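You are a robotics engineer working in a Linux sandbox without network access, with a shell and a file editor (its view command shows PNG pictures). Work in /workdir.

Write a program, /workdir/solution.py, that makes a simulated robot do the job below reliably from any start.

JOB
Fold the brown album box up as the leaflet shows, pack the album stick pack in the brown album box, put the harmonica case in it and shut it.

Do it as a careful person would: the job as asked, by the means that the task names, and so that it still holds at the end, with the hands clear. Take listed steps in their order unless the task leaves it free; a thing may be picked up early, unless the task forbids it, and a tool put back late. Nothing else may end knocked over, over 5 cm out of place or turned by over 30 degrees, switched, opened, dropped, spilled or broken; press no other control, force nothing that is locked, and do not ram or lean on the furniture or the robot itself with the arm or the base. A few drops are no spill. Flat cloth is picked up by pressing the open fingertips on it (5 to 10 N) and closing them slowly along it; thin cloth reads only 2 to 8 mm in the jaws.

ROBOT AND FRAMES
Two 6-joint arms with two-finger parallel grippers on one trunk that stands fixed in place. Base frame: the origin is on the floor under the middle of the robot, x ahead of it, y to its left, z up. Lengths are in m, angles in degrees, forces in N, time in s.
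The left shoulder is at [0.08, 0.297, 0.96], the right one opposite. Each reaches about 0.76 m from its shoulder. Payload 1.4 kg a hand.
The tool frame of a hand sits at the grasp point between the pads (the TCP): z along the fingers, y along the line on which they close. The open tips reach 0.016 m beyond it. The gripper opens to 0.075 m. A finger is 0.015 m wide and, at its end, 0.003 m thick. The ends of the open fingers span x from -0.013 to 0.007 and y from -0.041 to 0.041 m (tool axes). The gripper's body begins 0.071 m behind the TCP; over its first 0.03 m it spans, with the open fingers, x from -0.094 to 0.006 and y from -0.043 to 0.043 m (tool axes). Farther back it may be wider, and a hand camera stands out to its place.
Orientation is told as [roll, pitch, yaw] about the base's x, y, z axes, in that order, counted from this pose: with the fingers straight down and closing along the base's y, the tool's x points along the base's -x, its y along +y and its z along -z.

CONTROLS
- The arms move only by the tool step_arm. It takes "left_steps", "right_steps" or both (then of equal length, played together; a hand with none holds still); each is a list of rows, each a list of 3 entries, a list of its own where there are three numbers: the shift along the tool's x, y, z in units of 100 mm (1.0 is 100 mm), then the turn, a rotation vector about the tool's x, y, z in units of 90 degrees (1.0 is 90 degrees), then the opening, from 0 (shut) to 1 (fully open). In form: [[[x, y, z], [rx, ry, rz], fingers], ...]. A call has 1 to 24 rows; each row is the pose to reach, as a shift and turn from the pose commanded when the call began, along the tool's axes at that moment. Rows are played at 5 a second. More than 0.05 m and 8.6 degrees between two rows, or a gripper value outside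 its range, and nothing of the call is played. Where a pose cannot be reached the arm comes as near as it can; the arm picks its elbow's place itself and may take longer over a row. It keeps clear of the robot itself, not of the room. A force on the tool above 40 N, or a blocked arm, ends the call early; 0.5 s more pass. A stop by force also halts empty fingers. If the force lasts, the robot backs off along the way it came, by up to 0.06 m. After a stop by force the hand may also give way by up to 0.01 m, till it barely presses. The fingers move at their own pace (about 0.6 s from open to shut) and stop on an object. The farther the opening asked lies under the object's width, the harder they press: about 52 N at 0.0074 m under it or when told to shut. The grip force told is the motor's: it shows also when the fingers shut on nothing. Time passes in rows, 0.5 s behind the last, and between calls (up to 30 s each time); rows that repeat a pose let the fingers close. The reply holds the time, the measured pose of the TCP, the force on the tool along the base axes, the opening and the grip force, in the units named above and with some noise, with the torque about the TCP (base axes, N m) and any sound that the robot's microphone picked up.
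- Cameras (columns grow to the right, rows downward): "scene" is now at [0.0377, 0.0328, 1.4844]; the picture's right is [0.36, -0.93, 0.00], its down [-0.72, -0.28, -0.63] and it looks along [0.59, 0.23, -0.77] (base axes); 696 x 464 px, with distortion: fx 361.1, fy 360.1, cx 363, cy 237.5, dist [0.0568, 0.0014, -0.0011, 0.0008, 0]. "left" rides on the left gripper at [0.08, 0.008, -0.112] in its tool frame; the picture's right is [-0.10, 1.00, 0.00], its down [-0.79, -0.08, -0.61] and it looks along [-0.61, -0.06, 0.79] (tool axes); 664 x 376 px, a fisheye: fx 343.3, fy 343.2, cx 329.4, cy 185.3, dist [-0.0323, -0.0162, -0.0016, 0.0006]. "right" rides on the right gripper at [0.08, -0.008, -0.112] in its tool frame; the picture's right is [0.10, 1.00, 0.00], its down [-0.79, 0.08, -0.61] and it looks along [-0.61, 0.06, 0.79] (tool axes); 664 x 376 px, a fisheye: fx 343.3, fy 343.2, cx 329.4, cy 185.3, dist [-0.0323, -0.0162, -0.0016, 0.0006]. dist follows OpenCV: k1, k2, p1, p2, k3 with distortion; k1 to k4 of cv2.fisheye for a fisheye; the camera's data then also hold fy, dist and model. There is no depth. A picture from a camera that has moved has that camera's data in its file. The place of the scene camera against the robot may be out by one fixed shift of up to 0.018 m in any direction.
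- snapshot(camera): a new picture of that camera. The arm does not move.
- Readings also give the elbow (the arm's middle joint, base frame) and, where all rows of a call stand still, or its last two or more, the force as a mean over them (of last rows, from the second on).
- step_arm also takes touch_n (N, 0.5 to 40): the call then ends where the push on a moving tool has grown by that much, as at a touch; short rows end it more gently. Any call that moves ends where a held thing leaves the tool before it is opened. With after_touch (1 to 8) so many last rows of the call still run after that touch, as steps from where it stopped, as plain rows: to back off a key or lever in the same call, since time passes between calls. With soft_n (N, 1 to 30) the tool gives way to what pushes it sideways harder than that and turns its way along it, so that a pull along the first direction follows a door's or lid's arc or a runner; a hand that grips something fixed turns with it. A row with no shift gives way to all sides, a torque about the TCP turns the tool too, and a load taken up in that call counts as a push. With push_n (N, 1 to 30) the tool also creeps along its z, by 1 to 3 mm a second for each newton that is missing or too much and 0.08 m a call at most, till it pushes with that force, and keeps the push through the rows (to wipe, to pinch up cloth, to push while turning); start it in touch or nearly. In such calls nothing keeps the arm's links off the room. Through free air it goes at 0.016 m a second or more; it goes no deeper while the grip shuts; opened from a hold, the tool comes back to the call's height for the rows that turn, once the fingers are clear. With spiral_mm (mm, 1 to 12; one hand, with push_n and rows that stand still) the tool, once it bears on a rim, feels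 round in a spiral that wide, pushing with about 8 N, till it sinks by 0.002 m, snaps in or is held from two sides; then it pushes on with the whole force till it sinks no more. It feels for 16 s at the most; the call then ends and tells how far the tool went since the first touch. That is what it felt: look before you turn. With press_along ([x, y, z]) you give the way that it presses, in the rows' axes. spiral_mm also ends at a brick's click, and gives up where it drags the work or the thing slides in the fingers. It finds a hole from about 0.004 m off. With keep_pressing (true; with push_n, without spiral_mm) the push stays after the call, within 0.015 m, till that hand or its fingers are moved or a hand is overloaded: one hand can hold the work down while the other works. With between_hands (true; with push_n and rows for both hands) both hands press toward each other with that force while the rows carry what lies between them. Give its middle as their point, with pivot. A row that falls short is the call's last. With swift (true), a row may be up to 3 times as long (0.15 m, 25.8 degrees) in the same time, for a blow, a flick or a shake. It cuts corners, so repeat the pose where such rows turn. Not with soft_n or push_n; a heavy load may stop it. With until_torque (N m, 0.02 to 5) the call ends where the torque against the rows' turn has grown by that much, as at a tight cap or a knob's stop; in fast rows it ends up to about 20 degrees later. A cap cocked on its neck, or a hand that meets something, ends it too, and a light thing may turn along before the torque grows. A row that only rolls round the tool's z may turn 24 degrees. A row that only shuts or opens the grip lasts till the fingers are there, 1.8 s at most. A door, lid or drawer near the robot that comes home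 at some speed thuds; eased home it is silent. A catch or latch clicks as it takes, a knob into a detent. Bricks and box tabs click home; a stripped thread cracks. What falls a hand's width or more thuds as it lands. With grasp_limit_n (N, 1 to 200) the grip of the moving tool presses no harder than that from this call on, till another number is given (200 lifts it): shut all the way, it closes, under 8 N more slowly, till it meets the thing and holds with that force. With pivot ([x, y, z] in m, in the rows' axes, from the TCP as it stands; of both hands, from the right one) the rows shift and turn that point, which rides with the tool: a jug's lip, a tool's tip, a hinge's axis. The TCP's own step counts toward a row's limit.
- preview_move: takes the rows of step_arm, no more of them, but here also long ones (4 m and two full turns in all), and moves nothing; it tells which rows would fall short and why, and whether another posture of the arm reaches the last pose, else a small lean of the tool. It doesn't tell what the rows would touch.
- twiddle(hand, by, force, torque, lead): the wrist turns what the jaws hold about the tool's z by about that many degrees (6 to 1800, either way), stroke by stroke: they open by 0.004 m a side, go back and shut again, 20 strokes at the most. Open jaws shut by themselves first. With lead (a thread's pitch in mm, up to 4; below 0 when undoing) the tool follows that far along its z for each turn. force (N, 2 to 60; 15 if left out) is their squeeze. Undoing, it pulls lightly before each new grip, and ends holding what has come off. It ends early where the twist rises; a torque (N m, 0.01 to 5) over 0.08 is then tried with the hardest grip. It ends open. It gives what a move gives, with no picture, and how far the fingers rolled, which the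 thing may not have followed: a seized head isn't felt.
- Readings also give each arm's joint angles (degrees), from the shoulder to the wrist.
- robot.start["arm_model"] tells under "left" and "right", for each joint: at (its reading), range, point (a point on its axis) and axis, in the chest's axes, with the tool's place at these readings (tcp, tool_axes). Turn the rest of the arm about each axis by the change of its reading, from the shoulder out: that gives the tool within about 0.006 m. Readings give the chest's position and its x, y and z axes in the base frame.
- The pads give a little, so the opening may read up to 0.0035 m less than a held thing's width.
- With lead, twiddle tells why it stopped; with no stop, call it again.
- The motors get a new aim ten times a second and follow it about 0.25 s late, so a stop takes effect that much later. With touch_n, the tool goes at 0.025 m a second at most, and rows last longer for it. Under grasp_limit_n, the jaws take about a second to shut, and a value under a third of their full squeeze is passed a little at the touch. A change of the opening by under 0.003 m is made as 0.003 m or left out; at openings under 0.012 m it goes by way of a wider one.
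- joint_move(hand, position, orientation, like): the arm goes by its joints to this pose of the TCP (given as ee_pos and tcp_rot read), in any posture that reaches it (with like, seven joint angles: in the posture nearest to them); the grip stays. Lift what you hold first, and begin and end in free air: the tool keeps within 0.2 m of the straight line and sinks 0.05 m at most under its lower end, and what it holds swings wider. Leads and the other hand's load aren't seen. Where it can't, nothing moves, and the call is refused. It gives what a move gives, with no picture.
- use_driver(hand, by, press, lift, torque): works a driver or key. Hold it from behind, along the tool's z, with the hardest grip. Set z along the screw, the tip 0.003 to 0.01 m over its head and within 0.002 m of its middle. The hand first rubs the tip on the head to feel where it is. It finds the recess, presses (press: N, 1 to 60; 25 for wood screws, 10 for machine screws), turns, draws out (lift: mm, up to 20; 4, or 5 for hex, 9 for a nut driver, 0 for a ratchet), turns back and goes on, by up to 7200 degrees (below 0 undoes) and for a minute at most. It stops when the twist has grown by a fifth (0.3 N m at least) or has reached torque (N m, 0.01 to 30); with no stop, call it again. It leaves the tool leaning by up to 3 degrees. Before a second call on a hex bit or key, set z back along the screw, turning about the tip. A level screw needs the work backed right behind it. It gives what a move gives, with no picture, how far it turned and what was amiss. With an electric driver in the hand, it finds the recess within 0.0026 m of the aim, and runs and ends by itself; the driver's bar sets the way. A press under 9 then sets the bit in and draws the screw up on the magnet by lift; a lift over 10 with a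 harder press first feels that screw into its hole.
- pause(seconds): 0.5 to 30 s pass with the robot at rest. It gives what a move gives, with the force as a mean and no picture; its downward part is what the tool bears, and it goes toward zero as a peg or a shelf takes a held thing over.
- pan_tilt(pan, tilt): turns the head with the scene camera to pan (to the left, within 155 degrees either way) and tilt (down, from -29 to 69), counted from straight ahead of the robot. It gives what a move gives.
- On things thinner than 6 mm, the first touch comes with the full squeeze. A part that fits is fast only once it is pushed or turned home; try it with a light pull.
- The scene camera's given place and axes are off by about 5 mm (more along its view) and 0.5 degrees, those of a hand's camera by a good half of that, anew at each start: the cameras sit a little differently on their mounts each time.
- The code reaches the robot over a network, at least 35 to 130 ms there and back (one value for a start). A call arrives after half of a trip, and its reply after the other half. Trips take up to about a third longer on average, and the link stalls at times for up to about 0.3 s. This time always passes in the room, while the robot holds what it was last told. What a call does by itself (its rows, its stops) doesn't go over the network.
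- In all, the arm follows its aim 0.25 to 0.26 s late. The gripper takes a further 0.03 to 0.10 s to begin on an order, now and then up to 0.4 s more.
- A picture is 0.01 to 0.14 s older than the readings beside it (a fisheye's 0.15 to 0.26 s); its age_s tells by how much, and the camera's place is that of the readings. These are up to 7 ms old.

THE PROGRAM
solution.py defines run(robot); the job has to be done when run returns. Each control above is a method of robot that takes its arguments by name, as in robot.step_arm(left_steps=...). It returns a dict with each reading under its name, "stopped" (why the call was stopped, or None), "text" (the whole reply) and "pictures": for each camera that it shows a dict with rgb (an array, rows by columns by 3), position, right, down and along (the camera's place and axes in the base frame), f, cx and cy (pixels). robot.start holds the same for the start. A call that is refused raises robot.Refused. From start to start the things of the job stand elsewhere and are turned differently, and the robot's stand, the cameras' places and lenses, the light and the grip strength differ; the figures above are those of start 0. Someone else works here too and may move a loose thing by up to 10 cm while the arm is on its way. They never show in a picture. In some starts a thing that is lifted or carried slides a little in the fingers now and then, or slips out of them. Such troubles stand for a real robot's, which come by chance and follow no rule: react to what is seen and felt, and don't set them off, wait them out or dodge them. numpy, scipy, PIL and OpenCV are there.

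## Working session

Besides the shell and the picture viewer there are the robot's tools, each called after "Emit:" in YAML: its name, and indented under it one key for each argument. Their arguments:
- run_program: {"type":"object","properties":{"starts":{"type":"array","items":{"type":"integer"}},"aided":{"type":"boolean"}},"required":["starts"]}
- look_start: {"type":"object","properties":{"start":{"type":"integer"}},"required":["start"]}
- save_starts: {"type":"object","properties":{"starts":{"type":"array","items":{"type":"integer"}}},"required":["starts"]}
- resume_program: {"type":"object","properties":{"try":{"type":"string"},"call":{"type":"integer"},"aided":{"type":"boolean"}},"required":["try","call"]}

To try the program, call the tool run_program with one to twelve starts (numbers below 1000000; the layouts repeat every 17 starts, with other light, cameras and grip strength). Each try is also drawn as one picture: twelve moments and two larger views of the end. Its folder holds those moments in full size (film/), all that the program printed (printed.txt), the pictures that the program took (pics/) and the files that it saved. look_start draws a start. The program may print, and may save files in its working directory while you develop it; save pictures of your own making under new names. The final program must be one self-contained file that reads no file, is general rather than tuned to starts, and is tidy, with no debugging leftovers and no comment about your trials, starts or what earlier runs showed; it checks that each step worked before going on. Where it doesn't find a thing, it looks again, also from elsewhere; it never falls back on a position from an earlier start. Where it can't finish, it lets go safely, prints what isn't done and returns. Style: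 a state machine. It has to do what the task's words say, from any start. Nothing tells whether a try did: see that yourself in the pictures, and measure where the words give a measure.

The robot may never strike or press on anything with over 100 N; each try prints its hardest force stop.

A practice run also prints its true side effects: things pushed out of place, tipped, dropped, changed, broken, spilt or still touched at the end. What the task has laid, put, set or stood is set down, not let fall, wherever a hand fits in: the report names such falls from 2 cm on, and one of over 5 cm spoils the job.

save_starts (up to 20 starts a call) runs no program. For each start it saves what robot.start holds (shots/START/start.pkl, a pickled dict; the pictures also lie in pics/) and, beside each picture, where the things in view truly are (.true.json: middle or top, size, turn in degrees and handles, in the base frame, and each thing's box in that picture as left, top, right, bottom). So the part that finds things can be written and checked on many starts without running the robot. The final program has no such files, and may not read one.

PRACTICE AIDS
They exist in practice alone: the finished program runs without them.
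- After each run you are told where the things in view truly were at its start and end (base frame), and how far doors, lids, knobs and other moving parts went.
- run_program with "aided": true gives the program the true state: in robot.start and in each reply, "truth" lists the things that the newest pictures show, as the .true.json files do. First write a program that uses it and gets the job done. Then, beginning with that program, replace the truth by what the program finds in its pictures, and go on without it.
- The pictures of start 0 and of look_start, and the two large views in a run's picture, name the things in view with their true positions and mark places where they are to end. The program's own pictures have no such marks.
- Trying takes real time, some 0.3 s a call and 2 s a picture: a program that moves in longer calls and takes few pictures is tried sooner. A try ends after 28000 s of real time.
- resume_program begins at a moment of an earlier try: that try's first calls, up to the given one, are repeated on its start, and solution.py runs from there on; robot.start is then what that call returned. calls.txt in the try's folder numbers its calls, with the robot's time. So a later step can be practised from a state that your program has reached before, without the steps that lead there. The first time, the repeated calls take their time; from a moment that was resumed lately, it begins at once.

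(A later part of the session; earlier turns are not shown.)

View /tmp/m.png

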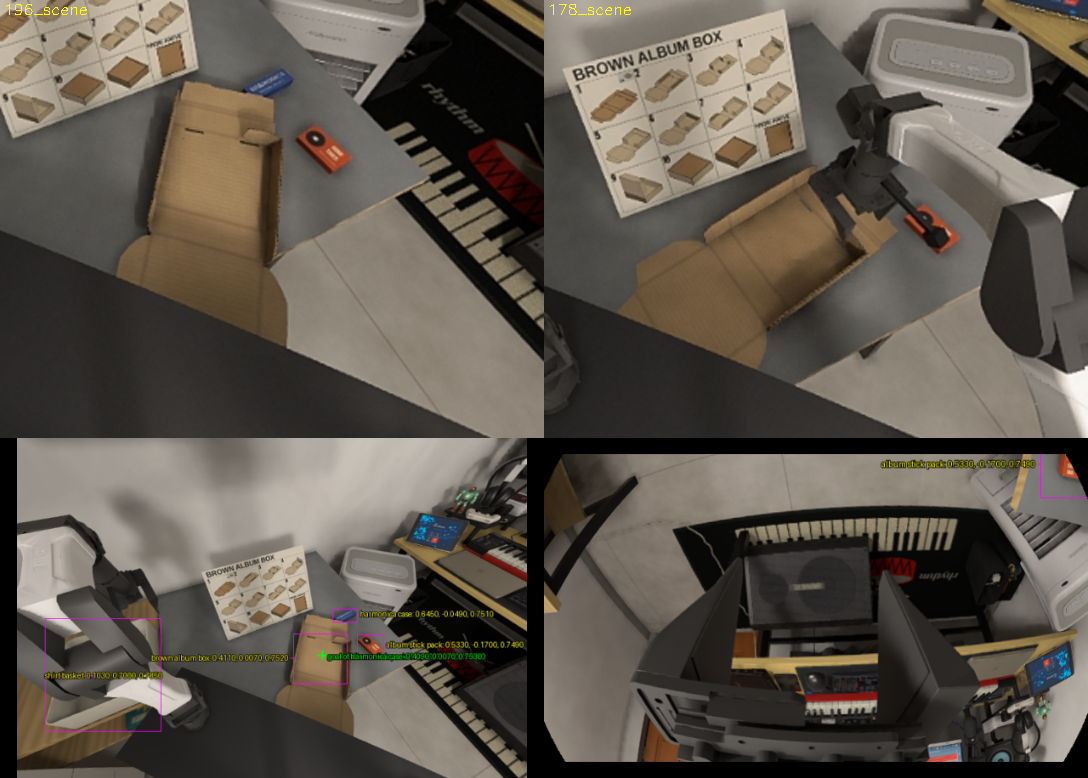

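```bash
cd /workdir/dev; python3 - <<'E'
import glob,re,numpy as np
np.set_printoptions(precision=1,suppress=True,linewidth=200)
E=[]
for f in sorted(glob.glob('/workdir/runs/099*/log.txt')+glob.glob('/workdir/runs/10[0-2]*/log.txt')+glob.glob('/workdir/runs/095*/log.txt')):
    off=None; rows=[]
    for l in open(f):
        if l.startswith('== pack'): break
        m=re.search(r'LOOK [lr] ok.*dbox\[(.*?)\]',l)
        if m: off=np.array(m[1].split(),float)[:2]
        m=re.search(r'ITEM (\w+) s \[(.*?)\] (\S+) true \[(.*?)\] (\S+)',l)
        if m and off is not None:
            e=np.array(m[2].split(),float)-np.array(m[4].split(),float)[:2]-off
            rows.append((m[1],*e,(float(m[3])-float(m[5])+90)%180-90))
    h=np.array([r[1:] for r in rows if r[0]=='harmo']); a=np.array([r[1:] for r in rows if r[0]=='album'])
    if len(h) and len(a): print(f.split('/')[-2],h[0],h[np.linalg.norm(h[:,:2],axis=1).argmax()],a[0],a[np.linalg.norm(a[:,:2],axis=1).argmax()])
E
sed -n '/^class WallHolder/,$p' src/50_strokes.py
```

```text
095_start111 [-1.2 -0.6  2. ] [ 0.2 -5.   2. ] [-1.1 -0.8  1. ] [-0.6 -5.2 -1. ]
095_start57 [ 2.5 -0.7  1. ] [-4.4 -2.   1. ] [ 3.  -1.2  0. ] [-3.8 -2.8  0. ]
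095_start58 [-1.9 -2.  -1. ] [-3.  -2.8  0. ] [-1.5 -1.5  0. ] [-2.6 -2.3  0. ]
095_start60 [-0.2 -1.3  2. ] [-2.7 -3.8  2. ] [-0.4 -1.9  1. ] [-3.  -4.2  1. ]
095_start67 [-0.3 -2.1 -1. ] [ 2.1 -2.4 -1. ] [-0.4 -2.8  0. ] [ 1.8 -3.8 -1. ]
095_start74 [1.  0.4 2. ] [-2.2 -1.2  2. ] [ 1.2 -0.1  0. ] [-2.  -1.7  0. ]
095_start75 [-0.5 -2.4  0. ] [-0.9 -3.9  0. ] [-1.  -1.6 -1. ] [-0.5 -3.4  0. ]
095_start76 [ 1.1  0.1 -1. ] [ 1.9 -1.8 -1. ] [ 1.8 -1.1 -1. ] [ 3.6 -2.8 -1. ]
095_start77 [-10.4   0.4   1. ] [-10.4   0.4   1. ] [-10.5   0.1   1. ] [-10.5   0.1   1. ]
095_start78 [ 0.4 -0.8  0. ] [-0.5 -1.5  0. ] [ 0.4 -0.8 -1. ] [-0.4 -1.7 -1. ]
095_start84 [ 0.7 -2.2 -1. ] [ 3.1 -4.2 -1. ] [ 0.5 -3.  -1. ] [ 3.8 -5.4  1. ]
095_start94 [-3.4  0.8  1. ] [-3.4  0.8  1. ] [-2.9  0.2  1. ] [-3.1 -1.9  1. ]
099_start60 [-0.6 -1.4  2. ] [-0.2 -4.   2. ] [-0.5 -2.3  1. ] [-0.3 -5.   0. ]
099_start69 [-2.1 -4.1  2. ] [-1.1 -6.7  2. ] [-0.8 -5.  -2. ] [ 0.2 -7.8 -2. ]
099_start70 [  0.5 -12.6  -2. ] [  0.5 -12.6  -2. ] [  0.5 -13.4   1. ] [  0.5 -13.4   1. ]
099_start71 [ 1.1 -1.8 -1. ] [ 1.1 -1.8 -1. ] [ 1.4 -3.   1. ] [ 1.4 -3.   1. ]
099_start72 [ 1.4 -0.8 -1. ] [ 1.5 -4.5 -1. ] [ 1.5 -0.7  0. ] [ 1.8 -4.6 -1. ]
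099_start73 [ -0.7 -11.8  -1. ] [ -1.7 -12.9  -1. ] [ -0.9 -12.7   0. ] [ -1.9 -13.6   0. ]
099_start77 [-10.6   0.2   1. ] [-10.6   0.2   1. ] [-10.5   0.1   0. ] [-10.5   0.1   0. ]
099_start79 [12.4  3.   2. ] [14.  -1.5  2. ] [14.3  2.6  2. ] [16.1 -2.   2. ]
099_start80 [ 0.9  0.8 -1. ] [ 0.9  0.8 -1. ] [ 2.4  0.6 -2. ] [ 3.2  0.1 -2. ]
099_start81 [10.7 -0.9 -1. ] [11.8 -2.2 -1. ] [12.2 -0.9 -2. ] [13.3 -2.5 -2. ]
099_start82 [-0.1 -3.9 -2. ] [ 0.1 -5.4 -2. ] [ 0.6 -3.3  0. ] [ 1.1 -4.4 -1. ]
099_start83 [-8.4  0.7  0. ] [-8.4  0.7  0. ] [-7.3  0.5  1. ] [-7.3 -1.   2. ]
100_start101 [-1.2 -2.1 -1. ] [-7.5 -1.7 -1. ] [-0.7 -2.  -1. ] [-7.2 -1.8 -1. ]
100_start60 [-0.6 -0.9  2. ] [ 1.2 -2.9  1. ] [-0.5 -1.6  1. ] [ 0.6 -3.9  1. ]
100_start77 [-10.4   0.4   2. ] [-10.4   0.4   2. ] [-10.2  -0.2   0. ] [-10.2  -0.2   0. ]
100_start85 [-0.1 -2.   1. ] [-0.1 -2.   1. ] [ 0.7 -1.6  0. ] [ 2.3 -0.8  0. ]
100_start86 [ 0.1 -2.9  1. ] [ 1.2 -4.3  1. ] [ 0.9 -4.1 -1. ] [ 2.4 -5.6 -1. ]
100_start87 [  0.5 -15.9  -1. ] [  0.5 -15.9  -1. ] [  1.2 -16.9   0. ] [  1.2 -16.9   0. ]
100_start88 [ 1.3 -0.3 -1. ] [ 1.6 -0.5 -1. ] [ 3.1 -1.1  1. ] [ 3.1 -1.1  1. ]
100_start89 [ 1.8 -1.7  0. ] [ 1.8 -1.7  0. ] [ 2. -2.  1.] [ 2. -2.  1.]
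100_start90 [ 4.3 -4.9 -1. ] [ 4.9 -5.2 -1. ] [ 4.7 -6.   2. ] [ 5.2 -6.4  1. ]
100_start91 [ 0.1 -0.2  0. ] [-1.6 -2.5  1. ] [ 0.5 -1.1  1. ] [-1.3 -3.3  1. ]
100_start92 [-2.9 -3.4 -1. ] [-5.2 -4.3 -1. ] [-2.5 -2.5  0. ] [-5.  -3.2  0. ]
100_start93 [ 1.4 -1.2 -1. ] [ 1.4 -1.2 -1. ] [ 2.1 -1.9 -1. ] [ 2.3 -1.7 -1. ]
102_start104 [ 1.  -2.3 -1. ] [ 0.2 -2.9 -2. ] [ 2.2 -3.7  0. ] [ 2. -4.  1.]
102_start105 [ 0.1 -3.2  0. ] [-0.9 -4.5 -1. ] [ 0.9 -3.4 -1. ] [-0.3 -4.5  2. ]
class WallHolder:
    """Holds a side wall from above, to slide the box or to pitch it about its back crease."""

    WAYS = ((28, -20), (1, -1), range(-20, 30, 5))

    def __init__(self, frames, side, y, flip, lean):
        R, offset = (part[NAMES.index(side)] for part in frames)
        self.R, self.origin = frames[0][0], frames[1][0]
        self.point = (offset + R @ (np.sign(PANELS[side][1][0]) * 0.125, y / 1000, 0.0015) - self.origin) @ self.R * 1000
        self.axes = rot(-EX * lean) @ np.array([-flip * EY, -flip * EX, -EZ]).T
        self.cost, self.hinge = abs(lean) / 5, HALF_Y

    @property
    def outline(self):
        return [self.pose(0, WIDE, 55), self.pose(0)]

    def pose(self, pitch, gap=3, up=0, press=0):
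        hinge, turn = np.array([0, self.hinge, THICK / 2]), rot(-EX * pitch)
        at = hinge + turn @ (self.point + EZ * up - hinge)
        return Pose(self.origin + self.R @ at / 1000, self.R @ turn @ self.axes, gap / 1000, push=-EZ * press,
                    aim=0 if gap <= 3 else None)

    def sliding(self, heading):
        return self.pose(0)

    def take(self, arm):
        arm.glide(self.pose(0, 32, 40), self.pose(0, 32), dwell=1)
        arm.glide(self.pose(0), dwell=4, grasp_limit_n=200)

    def leave(self, arm):
        arm.glide(self.pose(0, 28), dwell=2)
        arm.glide(self.pose(0, 28, 55))


class Dragger:
    """Presses the open fingertips on the base, to slide a box that has no wall within reach."""

    WAYS = (range(0, 360, 30), (0, 15, 30))

    def __init__(self, frames, heading, lean):
        self.at, self.R, self.cost = on_card(frames, 0, 0, THICK), frames[0][0] @ facing(heading, lean), lean / 5

    @property
    def outline(self):
        return [self.pose(85), self.pose(0, -EZ * 6)]

    def pose(self, up, push=(0, 0, 0)):
        return Pose(self.at + EZ * up / 1000, self.R, FULL_OPEN, push=push)

    def sliding(self, heading):
        return self.pose(0, 2 * heading - EZ * 6)

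    def take(self, arm):
        arm.glide(self.pose(60), self.pose(10))
        arm.glide(self.pose(0, -EZ * 6), speed=0.02)

    def leave(self, arm):
        arm.glide(self.pose(0), self.pose(70))
```

```bash
cd /workdir/dev; sed -n '/    # -- the card/,$p' src/30_est.py | head -190; cat ck.py; cat ../runs/100_start87/pics/006_scene.json | head -c 600; grep -n "LOOK\|ITEM\|^==" ../runs/100_start87/log.txt | head -18 | cut -c1-130
```

```text
    # -- the card

    @property
    def box(self):
        return self.x[self.part["box"]]

    def angles(self, x=None):
        return dict(zip(CREASES, (self.x if x is None else x)[self.part["creases"]]))

    def frames(self, x=None):
        x = self.x if x is None else x
        return CARD.frames(x[self.part["box"]], self.angles(x))

    def slot(self, crease):
        return self.part["creases"][CREASES.index(crease)]

    def bent(self, x, angles):
        x = x.copy()
        x[[self.slot(crease) for crease in angles]] = list(angles.values())
        return x

    def reset(self, index, value, spread):
        index = np.atleast_1d(index)
        self.x[index] = value
        self.cov[index, :] = self.cov[:, index] = 0
        self.cov[index, index] = np.square(spread)

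    def loosen(self, index, spread):
        self.cov[index, index] += np.square(spread)

    # -- the arms

    def link_error(self, hand, q, lag, load, x=None):
        zeros = (self.x if x is None else x)[self.part[hand][:6]]
        return zeros + self.FLEX * (gravity_torque(hand, q) + load) - self.PLAY * lag

    def root_error(self, hand, x=None):
        e = (self.x if x is None else x)[self.part[hand][6:12]]
        return e[:3] / 1000, rot(e[3:])

    def true_link(self, hand, q, x=None):
        """Where the tool truly is at these angles of the links."""
        p, R = forward(hand, q)[:2]
        shift, turn = self.root_error(hand, x)
        return ROOT[hand] + shift + turn @ (p - ROOT[hand]), turn @ R

    def true_tool(self, hand, q, lag, load, x=None):
        """Where the tool truly is at these readings."""
        return self.true_link(hand, q + self.link_error(hand, q, lag, load, x), x)

    def link_angles(self, hand, p, R):
        """Angles of the links that put the tool truly at this pose, and the arm's slack."""
        shift, turn = self.root_error(hand)
        return inverse(hand, ROOT[hand] + (p - ROOT[hand] - shift) @ turn, turn.T @ R)

    # -- the cameras

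    def camera(self, view, x=None):
        """The camera of a view and, for a hand's camera, the tool's pose."""
        x = self.x if x is None else x
        e, jitter, picture = x[self.part[view.name]], x[self.part["jitter"]], view.picture
        if view.name == "scene":
            axes = np.array([picture["right"], picture["down"], picture["along"]], float)
            place = np.array(picture["position"]) + (e[:3] + jitter[:3]) / 1000
            return Camera(picture, place, rot(e[3:6] + jitter[3:] / 5) @ axes, (e[6], 0, 0)), None
        p, R = self.true_tool(view.name, *view.arms[view.name][:3], x)
        p, R = p + jitter[:3] / 1000, rot(jitter[3:]) @ R
        place, axes = self.mount[view.name]
        place = p + R @ (place + e[12:15] @ axes / 1000)
        return Camera(picture, place, rot(e[15:18]).T @ axes @ R.T, e[18:21]), (p, R)

    def admit(self, view):
        """Starts work on a new picture and marks the pixels that the robot covers."""
        self.reset(self.part["jitter"], 0, self.JITTER)
        camera, _ = self.camera(view)
        mask = np.zeros(view.brown.shape, np.uint8)
        for hand, (q, lag, load, width) in view.arms.items():
            p, R = self.true_tool(hand, q, lag, load)
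            for hull in hand_hulls(width):
                paint_hull(mask, camera, hull @ R.T + p)
            joints = forward(hand, q)[2]
            limbs = [(joints[0] - EZ * 0.06, joints[1]), (joints[1], joints[2]), (joints[2], joints[3])]
            if hand != view.name:
                limbs += [(joints[3], joints[4]), (joints[4], p + R @ (-0.044, 0, -0.11))]
                paint_hull(mask, camera, np.vstack([CUBE * 0.025 + (0.08, 0, -0.12), (-0.04, 0, -0.14)]) @ R.T + p)
            for a, b in limbs[:2 if hand == view.name else None]:
                paint_hull(mask, camera, np.vstack([a + CUBE * 0.036, b + CUBE * 0.036]))
        low, high = PLATFORM
        for y in np.linspace(low[1], high[1], 9)[:-1]:
            corners = [(x, y + dy, z) for x in (0.0, high[0]) for dy in (0, high[1] / 4) for z in (low[2], high[2])]
            paint_hull(mask, camera, np.array(corners))
        if camera.fisheye:
            rows, columns = np.indices(mask.shape)
            mask[np.hypot(columns - camera.middle[0], rows - camera.middle[1]) > 335] = 1
        view.blind = cv2.dilate(mask, np.ones((7, 7), np.uint8)).astype(np.float32)

    def solve(self, residual, used, start, scale):
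        """Robust iterated update from the present belief; gives the new state and its covariance."""
        x = start.copy()
        for _ in range(3):
            r = residual(x)
            J = np.empty((len(r), len(used)))
            for k, i in enumerate(used):
                y = x.copy()
                y[i] += 0.01
                J[:, k] = (residual(y) - r) / 0.01
            weight = 1 / (1 + (r / scale) ** 2) / max(scale, 0.8) ** 2
            info = J.T @ (J * weight[:, None])
            gain = self.cov[:, used] @ np.linalg.inv(np.eye(len(used)) + info @ self.cov[np.ix_(used, used)])
            x = self.x + gain @ (info @ (x - self.x)[used] - J.T @ (weight * r))
        cov = self.cov - gain @ info @ self.cov[used]
        return x, (cov + cov.T) / 2

    def fit_fingers(self, view):
        """Learns how a hand's camera is mounted from the open fingertips in its picture."""
        camera, (p, R) = self.camera(view)
        red = view.rgb[..., 0] / 200
        level = np.log(red + 0.05)
        shifts = np.stack(np.meshgrid(*[np.arange(-18, 19.0)] * 2), -1).reshape(-1, 1, 2)
        found = []
        for sign in (1, -1):
            points, along = finger_outline(sign)
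            pixels = camera.project(points @ R.T + p)
            normals = unit((camera.project((points + along * 0.01) @ R.T + p) - pixels)[:, ::-1] * (1, -1))
            normals *= np.sign(((pixels - pixels.mean(0)) * normals).sum())
            rise = sample(level, pixels + shifts + normals * 2) - sample(level, pixels + shifts - normals * 2)
            score = np.minimum(rise, 0.6).mean(1)
            if score.max() < 0.45:
                return False
            pixels = pixels + shifts[score.argmax()]
            shift, ok = step_along(red, np.zeros_like(red), pixels, -normals, 3, 0.06)
            found.append((points[ok], (pixels - normals * shift[:, None])[ok], normals[ok]))
        points, targets, normals = (np.vstack(a) for a in zip(*found))

        def residual(x):
            seen, (p, R) = self.camera(view, x)
            return ((seen.project(points @ R.T + p) - targets) * normals).sum(1)

        x = self.x
        for scale in (10, 2, 1):
            x, cov = self.solve(residual, self.part[view.name][12:], x, scale)
        if np.median(abs(residual(x))) > 0.5:
            return False
        self.x, self.cov = x, cov
        return True

    def unknowns(self, view):
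        loose = [i for i in self.part["creases"] if self.cov[i, i] > 0.01]
        return np.concatenate([self.part[view.name], self.part["box"], self.part["jitter"], loose]).astype(int)

    def fit_card(self, view, x, reaches):
        """Fits the card's edges to a picture from this state on; gives a state, its covariance and the share that fits."""
        used, cov, share = self.unknowns(view), self.cov, 0.0

        def residual(x):
            return ((self.camera(view, x)[0].project(CARD.points(self.frames(x), which)) - targets) * normals).sum(1)

        for reach in reaches:
            frames, camera = self.frames(x), self.camera(view, x)[0]
            found, expected = [], 0
            for edges, seek, image, plain in ((CARD.contours, step_along, view.brown, 1),
                                              (CARD.rims, ridge_along, view.flutes, 0.3)):
                which, pixels, normals = edges(frames, camera)
                shift, ok = seek(image, view.blind, pixels, normals, reach, 0.05)
                found.append((which[ok], (pixels + normals * shift[:, None])[ok], normals[ok]))
                expected += ok.sum() + plain * (~ok & (sample(view.blind, pixels) == 0)).sum()
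            which, targets, normals = (np.concatenate(a) for a in zip(*found))
            if len(which) < 20:
                return self.x, self.cov, 0.0
            x, cov = self.solve(residual, used, x, 0.25 * reach)
            share = (abs(residual(x)) < 1.2).sum() / expected
        return x, cov, share
import sys; sys.path.insert(0,'/workdir/dev')
from lib import *
import glob
def load(path):
    t,p,b=pickle.load(open(path,'rb'))
    class Loader(pickle.Unpickler):
        def persistent_load(self,k): return None if k in('ROBOT','REPLY','NONE') else globals()[k]
    old=Loader(io.BytesIO(zlib.decompress(b))).load()[0]
    job=Job.__new__(Job); i=Bench.__init__; Bench.__init__=lambda *a:None; job.__init__(None); Bench.__init__=i
    vars(job).update({k:v for k,v in vars(old).items() if k!='steps'}); job.planner=Planner(job.site,job.belief.box); return job
{"position": [0.0372, 0.0301, 1.4826], "right": [0.3407, -0.9402, 0.0], "down": [-0.7401, -0.2682, -0.6168], "along": [0.5799, 0.2101, -0.7871], "f": 292.0, "cx": 363.0, "cy": 237.5, "fy": 291.2, "dist": [0.0568, 0.0014, -0.0011, 0.0008, 0], "model": "radial", "age_s": 0.024}1:== survey 0 call 0 t=0 
5:5 ITEM album s [ 501.8 -166.5] 166 true [ 506. -150.  749.] 166
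6:5 ITEM harmo s [594.8 -28.4] 166 true [600. -13. 751.] 167
7:== calibrate 0 call 5 t=8 
9:7 LOOK r ok 0.97 dbox[-5.3 -3.5  0.1]
11:9 LOOK r ok 0.98 dbox[-5.5 -3.9  0.1]
13:11 LOOK r ok 0.95 dbox[-6.3 -0.7 -0.1]
15:13 LOOK r ok 0.94 dbox[-6.   1.3 -0.2]
18:16 LOOK l ok 0.96 dbox[-3.6  1.7 -0.3]
20:18 LOOK l ok 0.97 dbox[-3.8  1.8 -0.2]
22:20 LOOK l ok 0.97 dbox[-4.5  1.5 -0.2]
24:22 LOOK l ok 0.98 dbox[-5.1  1.9 -0.1]
25:22 ITEM album s [ 502.1 -165. ] 166 true [ 506. -150.  749.] 166
26:22 ITEM harmo s [595.4 -27. ] 166 true [600. -13. 751.] 167
27:== sides 0 call 22 t=45 
30:24 LOOK l ok 0.96 dbox[-4.2  1.1 -0.1]
41:35 LOOK l ok 0.96 dbox[-3.8  0.6 -0.3] sR=16/15
42:== sides 1 call 35 t=73 
```

```bash
cd /workdir/dev; cp -r src src_bak_1650; python3 - <<'E'
from ed import *
edit('70_job.py',
('''                belief.x, belief.cov, self.overview = x, cov, view
                if self.map_table():
                    return "calibrate"''','''                belief.x, belief.cov, self.overview = x, cov, view
                if self.map_table(view):
                    return "calibrate"'''),
('''    def map_table(self):
        """Reads the table, the leaflet and the items from the head's picture."""
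        camera, items = self.belief.camera(self.overview)[0], packing_list()
        table, leaflet = find_table_and_leaflet(self.overview, camera, self.belief.frames())
        if table is None or not all(item.find(self.overview, camera, table) for item in items):''',
'''    def map_table(self, view):
        """Reads the table, the leaflet and the items from a picture by the head's camera."""
        camera, items = self.belief.camera(view)[0], packing_list()
        table, leaflet = find_table_and_leaflet(view, camera, self.belief.frames())
        if table is None or not all(item.find(view, camera, table) for item in items):'''),
('''        self.belief.reset(self.belief.part["jitter"], 0, Belief.JITTER)
        self.map_table()
''','''        self.park_both()
        view = self.rig.view("scene")       # brings the head's camera into line with the hands
        self.belief.loosen(self.belief.part["scene"][:3], 5)
        x, cov, share = self.belief.fit_card(view, self.belief.x, (9, 5, 3, 3))
        if not (self.belief.adopt(Fit(share, x, cov), 0.55) and self.map_table(view)):
            self.map_table(self.overview)
'''))
E
./mk.sh; cat > /tmp/rf.py <<'E'
import sys; sys.path.insert(0,'/workdir/dev')
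from ck import *
import json,re,lib
lib.OPT['save']=False
for run in sys.argv[1:]:
    d='/workdir/runs/'+run.replace('_','_start'); L=open(d+'/log.txt').read()
    n=int(re.search(r'== sides 0 call (\d+)',L)[1]); j=load(d+'/ck%04d.bin'%n); b=j.belief
    f=sorted(glob.glob(d+'/pics/*_scene.png'))[1]; pic=json.load(open(f[:-4]+'.json')); pic['rgb']=cv2.imread(f)[...,::-1].copy()
    arms={}
    for h in ROOT:
        hd=56*np.sign(ROOT[h][1]); q=b.link_angles(h,ROOT[h]+(*polar(0.27,hd),0.06),facing(hd,15))[0]; arms[h]=(q,q*0,q*0,0.075)
    v=View('scene',pic,arms); b.admit(v)
    head=L[:L.index('== sides 0')]; off=np.array(re.findall(r'dbox\[(.*?)\]',head)[-1].split(),float)[:2]
    T={m[0]:np.array(m[1].split(),float)[:2] for m in re.findall(r'ITEM (\w+) s .* true \[(.*?)\]',head)}
    err=lambda:[i.footing.place[:2]*1e3-T[i.name[:5]]-off for i in j.loose]
    e0=err(); box=b.box.copy(); b.loosen(b.part['scene'][:3],5); x,cov,share=b.fit_card(v,b.x,(9,5,3,3)); b.x,b.cov=x,cov
    lib.D['rig']=j.rig; lib.D['T']={}; P0=lib.P; lib.P=lambda *a:None; ok=j.map_table(v); lib.P=P0
    print(run,'%.2f'%share,ok,'before',*e0,'after',*err(),'dbox',b.box-box,'leaf',j.site.leaflet.place[:2]*1e3-off)
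E
python3 /tmp/rf.py 100_87 099_70 099_73 099_79 099_81 100_77 099_83 100_88 102_105 100_60 100_101 100_90 2>&1 | cut -c1-170
```

```text
100_87 0.97 True before [  1.2 -16.9] [  0.5 -15.9] after [ 1.2 -3.8] [ 0.6 -3. ] dbox [ 0.  -1.8 -0. ] leaf [430.1 318.1]
099_70 0.98 True before [  0.5 -13.4] [  0.5 -12.6] after [ 0.2 -4.1] [ 0.2 -3.4] dbox [-0.2 -1.3 -0. ] leaf [429.3 318.2]
099_73 0.98 True before [ -0.9 -12.7] [ -0.7 -11.8] after [ 0.7 -4. ] [ 0.9 -3.2] dbox [-1.4 -2.3  0.1] leaf [464.5 283.3]
099_79 0.95 True before [14.3  2.6] [12.4  3. ] after [10.1  1. ] [7.9 1.6] dbox [6.  1.1 0.1] leaf [504.3 390.4]
099_81 0.98 True before [12.2 -0.9] [10.7 -0.9] after [ 7.6 -0.9] [ 6.  -0.7] dbox [6.6 0.6 0.1] leaf [501.  395.5]
100_77 0.98 True before [-10.2  -0.2] [-10.4   0.4] after [-5.8 -2.7] [-5.8 -2.2] dbox [-4.6  0.1 -0. ] leaf [562.5 320.9]
099_83 0.97 True before [-7.3  0.5] [-8.4  0.7] after [-0.7 -0.3] [-1.9 -0.1] dbox [-3.5  0.2  0. ] leaf [494.6 249.7]
100_88 0.98 True before [ 3.1 -1.1] [ 1.3 -0.3] after [ 3.1 -1.2] [ 1.1 -0.4] dbox [-0.2 -0.  -0. ] leaf [502.  249.2]
102_105 0.98 True before [ 0.9 -3.4] [ 0.1 -3.2] after [ 1.1 -2.3] [-0.1 -1.9] dbox [-0.2 -0.2  0. ] leaf [503.4 246.9]
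100_60 0.98 True before [-0.5 -1.6] [-0.6 -0.9] after [-0.5 -2.3] [-0.5 -1.6] dbox [0.  0.1 0. ] leaf [567.3 322.2]
100_101 0.94 True before [-0.7 -2. ] [-1.2 -2.1] after [-0.8 -2. ] [-1.3 -2.1] dbox [-0.3 -0.  -0. ] leaf [682.2 222.4]
100_90 0.98 True before [ 4.7 -6. ] [ 4.3 -4.9] after [ 3.  -2.9] [ 2.6 -1.9] dbox [ 0.7 -0.9  0.1] leaf [463.9 285.3]
```

```bash
cd /workdir/dev; python3 - <<'E'
from ed import *
edit('55_strokes.py',
('''        arm.glide(self.under(222, 32), self.under(228, 18))     # lets go, as the fingertips may sit in the flap's crease
''','''        arm.glide(self.under(245, 44), speed=0.06)      # draws straight back, as the fingertips may sit in the flap's crease
        arm.glide(self.under(250, 30), self.under(250, 15))
'''),
('''self.tip((220, 3), -50), self.under(193, 30),''','''self.tip((220, 3), -50), self.under(240, 40),'''),
('''    def bear(self, arm, total):
        """Notes where the finger is on a lid that is seen to stand at this angle, lest it drag the box sideways."""
        self.origin = self.origin + self.axis * (((arm.goal or arm.here()).at - self.origin) @ self.axis)
        out, up = self.measure(arm, -arm.width * 500 - 3)
        self.reach = np.clip(-out, 36, 53)
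        self.proud = np.clip(up - self.lid_height(total), -8, 8)
''','''    def bear(self, arm, total):
        """Notes where the finger is on a lid that is seen to stand at this angle; tells whether it can hold it ajar."""
        self.origin = self.origin + self.axis * (((arm.goal or arm.here()).at - self.origin) @ self.axis)
        out, up = self.measure(arm, -arm.width * 500 - 3)
        self.reach = np.clip(-out, 36, 53)
        self.proud = np.clip(up - self.lid_height(total), -8, 8)
        return total > 130 and 26 < -out < 66
'''))
edit('70_job.py',
('''        """Lets the closing hand bring the lid to where the flap can be bent under; tells whether the lid was seen."""''',
 '''        """Lets the closing hand bring the lid to where the flap can be bent under; tells whether it holds it there."""'''),
('''                lid.bear(closer, total)
''','''                if not lid.bear(closer, total):
                    return False
'''),
('''            if not self.is_shut(arm, ((88, 60, 55),)):
                return "tuck"
''','''            if not self.is_shut(arm, ((88, 60, 55), (55, 45, 55))) and self.angle("back") > 78 and self.angle("lid") > 50:
                return "tuck"
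'''))
edit('60_plan.py',
('''        apart = cv2.distanceTransform(1 - chart.fill(CARD.slabs(frames)).astype(np.uint8), cv2.DIST_L2, 5) * chart.cell
''','''        card = chart.fill(CARD.slabs(frames)).astype(np.uint8)
        apart = np.subtract(*(cv2.distanceTransform(mask, cv2.DIST_L2, 5) for mask in (1 - card, card))) * chart.cell
'''),
('''        fit = self.fit(self.boxes, frames, items)
        least = min(self.fit(np.array([box]), frames, items)[0] - 2, 4)
''','''        fit, now = self.fit(self.boxes, frames, items), self.fit(np.array([box]), frames, items)[0]
'''),
('''        def is_free(a, b):
            return self.fit(line(a, b), frames, items).min() >= least

        free = fit > 6
        boxes, value = np.vstack([self.boxes[free], box]), 0
''','''        def is_free(a, b, least):
            return self.fit(line(a, b), frames, items).min() >= least - 2

        free = fit > 6
        boxes, fit, value = np.vstack([self.boxes[free], box]), np.append(fit[free], now), 0
'''),
('''        links = np.where(apart < 36, apart + 0.01, 0)
''','''        links = np.where(apart < 36, apart + 0.01 + np.interp(fit, (6, 15), (40, 0)), 0)
'''),
('''is_free(box, boxes[i])
''','''is_free(box, boxes[i], min(now, 6))
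'''),
('''        worth = worth + np.minimum(fit[free], 24) / 4 - lengths[:-1] / 15
''','''        worth = worth + np.interp(fit[:-1], (6, 15, 24), (-12, -2, 0)) - lengths[:-1] / 15
'''),
('''            k = next((k for k, i in enumerate(chain[:-1]) if is_free(way[-1], boxes[i])), len(chain) - 2)
''','''            k = next((k for k, i in enumerate(chain[:-1]) if is_free(way[-1], boxes[i], min(*fit[chain[k:]], 15))),
                     len(chain) - 2)
'''))
edit('65_bench.py',
('''        self.watcher = None     # the arm that took the last look, if nothing was touched since
''','''        self.watcher = None     # the arm that took the last look, if nothing was touched since
        self.poor_looks = 0     # how often of late only the head's camera found the card
'''),
('''            if self.glance(arm, span, turn, up > 0):
                if np''','''            if self.glance(arm, span, turn, up > 0, np.interp(self.poor_looks, (1, 4), (0.6, 0.35))):
                self.poor_looks = max(self.poor_looks - 0.25, 0)
                if np'''),
('''        self.park_both()
        self.belief.loosen(self.belief.part["box"], (15, 15, 6))
''','''        self.poor_looks += 1
        self.park_both()
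        self.belief.loosen(self.belief.part["box"], (15, 15, 6))
'''))
E
./mk.sh; cat mockall.sh; time sh mockall.sh 2>&1 | tail -40 | cut -c1-160
```

```text
cd /workdir/dev; (python3 mock.py 0 1 2 3 4 5 6 7 8 > /tmp/a.txt & python3 mock.py 9 10 11 12 13 14 15 16 > /tmp/b.txt; wait); cat /tmp/a.txt /tmp/b.txt | cut -c1-100 | grep -v "^The box\|^mock"; for n in $(seq 0 16); do echo "$(grep -h "^mock $n " /tmp/a.txt /tmp/b.txt | cut -d' ' -f2,4,8,10): s$(grep -c 'take\b' /tmp/mock/$n/log.txt) f$(grep -c '== fetch' /tmp/mock/$n/log.txt) $(grep ROOM /tmp/mock/$n/log.txt | uniq | grep -o "'[-0-9]*')" | tr -d "')" | tr '\n' ' ')"; done
0 787 0 16: s18 f1 25 25 20 9 8 22 18 23 24 17 19 25 19 18 20 
1 841 0 18: s20 f2 14 25 18 8 18 19 18 23 17 12 17 23 17 16 21 
2 837 0 15: s20 f0 25 21 25 8 25 19 17 25 23 16 19 19 19 14 8 
3 856 0 16: s18 f1 25 21 23 8 13 8 18 25 24 21 20 14 20 12 17 
4 840 0 17: s18 f1 25 22 24 5 22 19 19 22 23 18 17 20 17 8 11 
5 868 0 18: s20 f1 25 19 25 9 19 8 19 24 24 21 19 18 19 14 16 
6 790 0 18: s18 f0 13 15 25 11 25 11 10 23 22 8 12 19 12 9 23 
7 797 0 20: s18 f0 14 12 25 16 19 21 6 23 22 8 11 25 11 10 15 
8 798 0 14: s16 f0 25 13 22 5 18 19 15 24 23 14 18 22 18 10 19 
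9 853 0 17: s22 f2 18 12 20 9 17 25 14 23 15 25 20 25 20 19 20 
10 774 0 19: s16 f0 14 15 22 16 25 14 18 24 22 15 18 25 18 9 22 
11 794 0 18: s18 f1 25 20 20 9 9 22 18 13 24 16 20 25 20 18 21 
12 815 0 15: s18 f0 25 20 24 8 25 11 16 24 23 15 17 25 17 12 12 
13 790 0 16: s18 f1 25 10 11 10 19 25 12 23 24 8 19 25 19 17 20 
14 854 0 16: s18 f1 22 19 25 10 16 11 18 24 19 22 19 20 19 10 16 
15 865 0 17: s20 f1 25 17 25 9 12 10 19 25 24 20 18 15 18 8 9 
16 820 0 19: s18 f0 13 10 25 9 25 12 8 23 17 19 12 19 12 11 18 
real	2m33.454s
user	4m47.076s
sys	0m1.615s
```

```bash
cd /workdir; for f in runs/099*/log.txt runs/10[02]*/log.txt runs/095*/log.txt; do awk -v f=$(echo $f | cut -d/ -f2) '/ lead /{l=1} /LOOK/&&l{printf "%s %s %s %s|", f, $4,$5, gensub(/.*(lid=[^ ]*).*(flap=[^ ]*).*/,"\\1 \\2",1); l=0} /GUESS|^==/{l=0}' $f; done | tr '|' '\n' | awk '{printf "%s%s", $0, (NR%3?" | ":"\n")}' | sed 's/_start/_/g' | cut -c1-200
```

```text
099_69 ok 0.76 609 LOOK r ok 0.76 dbox[ 0.5 -1.3 -0.4] flap=92/92 lid=77/76 | 099_70 ok 1.00 lid=74/75 flap=91/90 | 099_71 ok 0.89 475 LOOK r ok 0.89 dbox[-10.4  -8.8  -0.7] flap=94/95 lid=72/72 top=8
099_72 ok 0.99 lid=71/70 flap=97/98 | 099_73 ok 0.99 lid=75/76 flap=84/83 | 099_77 ok 0.74 lid=66/70 flap=72/42
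099_77 ok 0.69 lid=64/68 flap=85/20 | 099_77 FAIL 0.46 lid=67/82 flap=95/-0 | 099_77 FAIL 0.38 lid=67/82 flap=95/-4
099_77 FAIL 0.37 lid=67/81 flap=95/-4 | 099_77 FAIL 0.53 lid=67/84 flap=95/-0 | 099_77 FAIL 0.39 lid=67/83 flap=95/1
099_79 ok 0.96 lid=71/72 flap=98/98 | 099_80 ok 0.98 lid=74/74 flap=92/93 | 099_81 ok 0.98 lid=79/78 flap=84/86
099_82 ok 0.89 lid=70/70 flap=97/97 | 099_83 ok 0.96 lid=72/73 flap=94/94 | 100_101 ok 0.90 lid=74/73 flap=92/91
100_77 ok 0.92 lid=72/71 flap=93/94 | 100_85 ok 0.97 lid=71/70 flap=97/98 | 100_86 ok 0.91 lid=71/70 flap=94/97
100_88 ok 0.96 lid=71/71 flap=94/95 | 100_90 ok 0.98 lid=73/73 flap=94/95 | 100_92 ok 0.86 lid=74/75 flap=89/87
100_93 ok 0.98 lid=71/70 flap=91/92 | 102_104 ok 0.98 lid=73/73 flap=91/91 | 102_105 ok 0.96 457 LOOK r ok 0.96 dbox[-4.4 -6.3 -0.5] flap=97/97 lid=71/72 beL=84/90
095_111 ok 0.96 lid=70/70 flap=94/94 | 095_57 ok 0.97 lid=76/77 flap=89/83 | 095_57 ok 0.98 lid=76/76 flap=90/90
095_58 ok 0.81 lid=67/67 flap=85/100 | 095_60 ok 0.86 lid=75/74 flap=92/93 | 095_67 ok 0.80 lid=71/72 flap=81/98
095_74 ok 0.97 lid=73/74 flap=95/95 | 095_75 ok 0.95 lid=74/75 flap=87/85 | 095_76 ok 0.94 lid=74/74 flap=92/87
095_77 ok 0.95 lid=70/69 flap=93/94 | 095_78 ok 0.95 lid=66/67 flap=103/101 | 095_84 ok 0.86 lid=74/73 flap=91/92
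095_94 ok 0.97 lid=69/69 flap=94/95 | 
```

```bash
cd /workdir/dev; python3 - <<'E'
from ed import *
edit('55_strokes.py',
('''        """Bends the flap under; where the finger does not get down with it, withdraws and tells so."""''',
 '''        """Bends the flap under; tells whether the finger got down with it."""'''),
('''        if out < -6 and up < 92:
            return True
        arm.lead = np.zeros(3)
        arm.rig.move({arm: [self.tip((out + 15, up + 10)), self.tip(above + (40, 5)), self.aside()],
                      closer: [self.backing(closer, 0)]}, speed=0.05)
        return False
''','''        return out < -6 and up < 92

    def withdraw(self, arm, closer):
        arm.lead = np.zeros(3)
        arm.rig.move({arm: [self.tip(self.measure(arm, self.GAP / 2) + (15, 10)), self.tip((25, 140)), self.aside()],
                      closer: [self.backing(closer, 0)]}, speed=0.05)
'''))
edit('70_job.py',
('''            back, _, flap = self.lid_angles()
            if not Tucker(self.belief.frames(), *way).bend(arm, closer, back, Closer.AJAR, flap):
                return "tuck"
            self.watch_lid(156, (85, 95, 105))
''','''            tucker, (back, _, flap) = Tucker(self.belief.frames(), *way), self.lid_angles()
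            if not (tucker.bend(arm, closer, back, Closer.AJAR, flap) and self.watch_lid(156, (85, 95, 105))):
                tucker.withdraw(arm, closer)
                return "tuck"
'''))
E
./mk.sh x5.py; python3 mock.py 3 | tail -2; ./mk.sh x5.py; sed -n '/    def tuck/,/    def check/p' src/70_job.py
```

```text
The box is folded, packed and shut.
mock 3 time 856 calls 441 oor 0 cpu 17
    def tuck(self, attempt):
        (closer, reach), (arm, way) = self.cast
        if self.set_ajar():
            tucker, (back, _, flap) = Tucker(self.belief.frames(), *way), self.lid_angles()
            if not (tucker.bend(arm, closer, back, Closer.AJAR, flap) and self.watch_lid(156, (85, 95, 105))):
                tucker.withdraw(arm, closer)
                return "tuck"
            tucker = Tucker(self.belief.frames(), *way)
            tucker.lower(arm, closer)
            tucker.press(arm)
            if not self.is_shut(arm, ((88, 60, 55), (55, 45, 55))) and self.angle("back") > 78 and self.angle("lid") > 50:
                return "tuck"
        Closer(self.belief.frames(), *reach).leave(closer)
        self.let_go()
        return "check"

    def is_shut(self, arm, other_ways):
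        """Whether the lid is down, rather than standing in one of these other ways."""
        self.tell_apart(arm, [dict(back=(back - 12, back, min(back + 12, 91)), lid=(lid - 15, lid, lid + 15),
                                   flap=(15, flap, 95)) for back, lid, flap in ((89, 85, 87), *other_ways)])
        return sum(self.lid_angles()[:2]) > 172

    def check(self, attempt):
```

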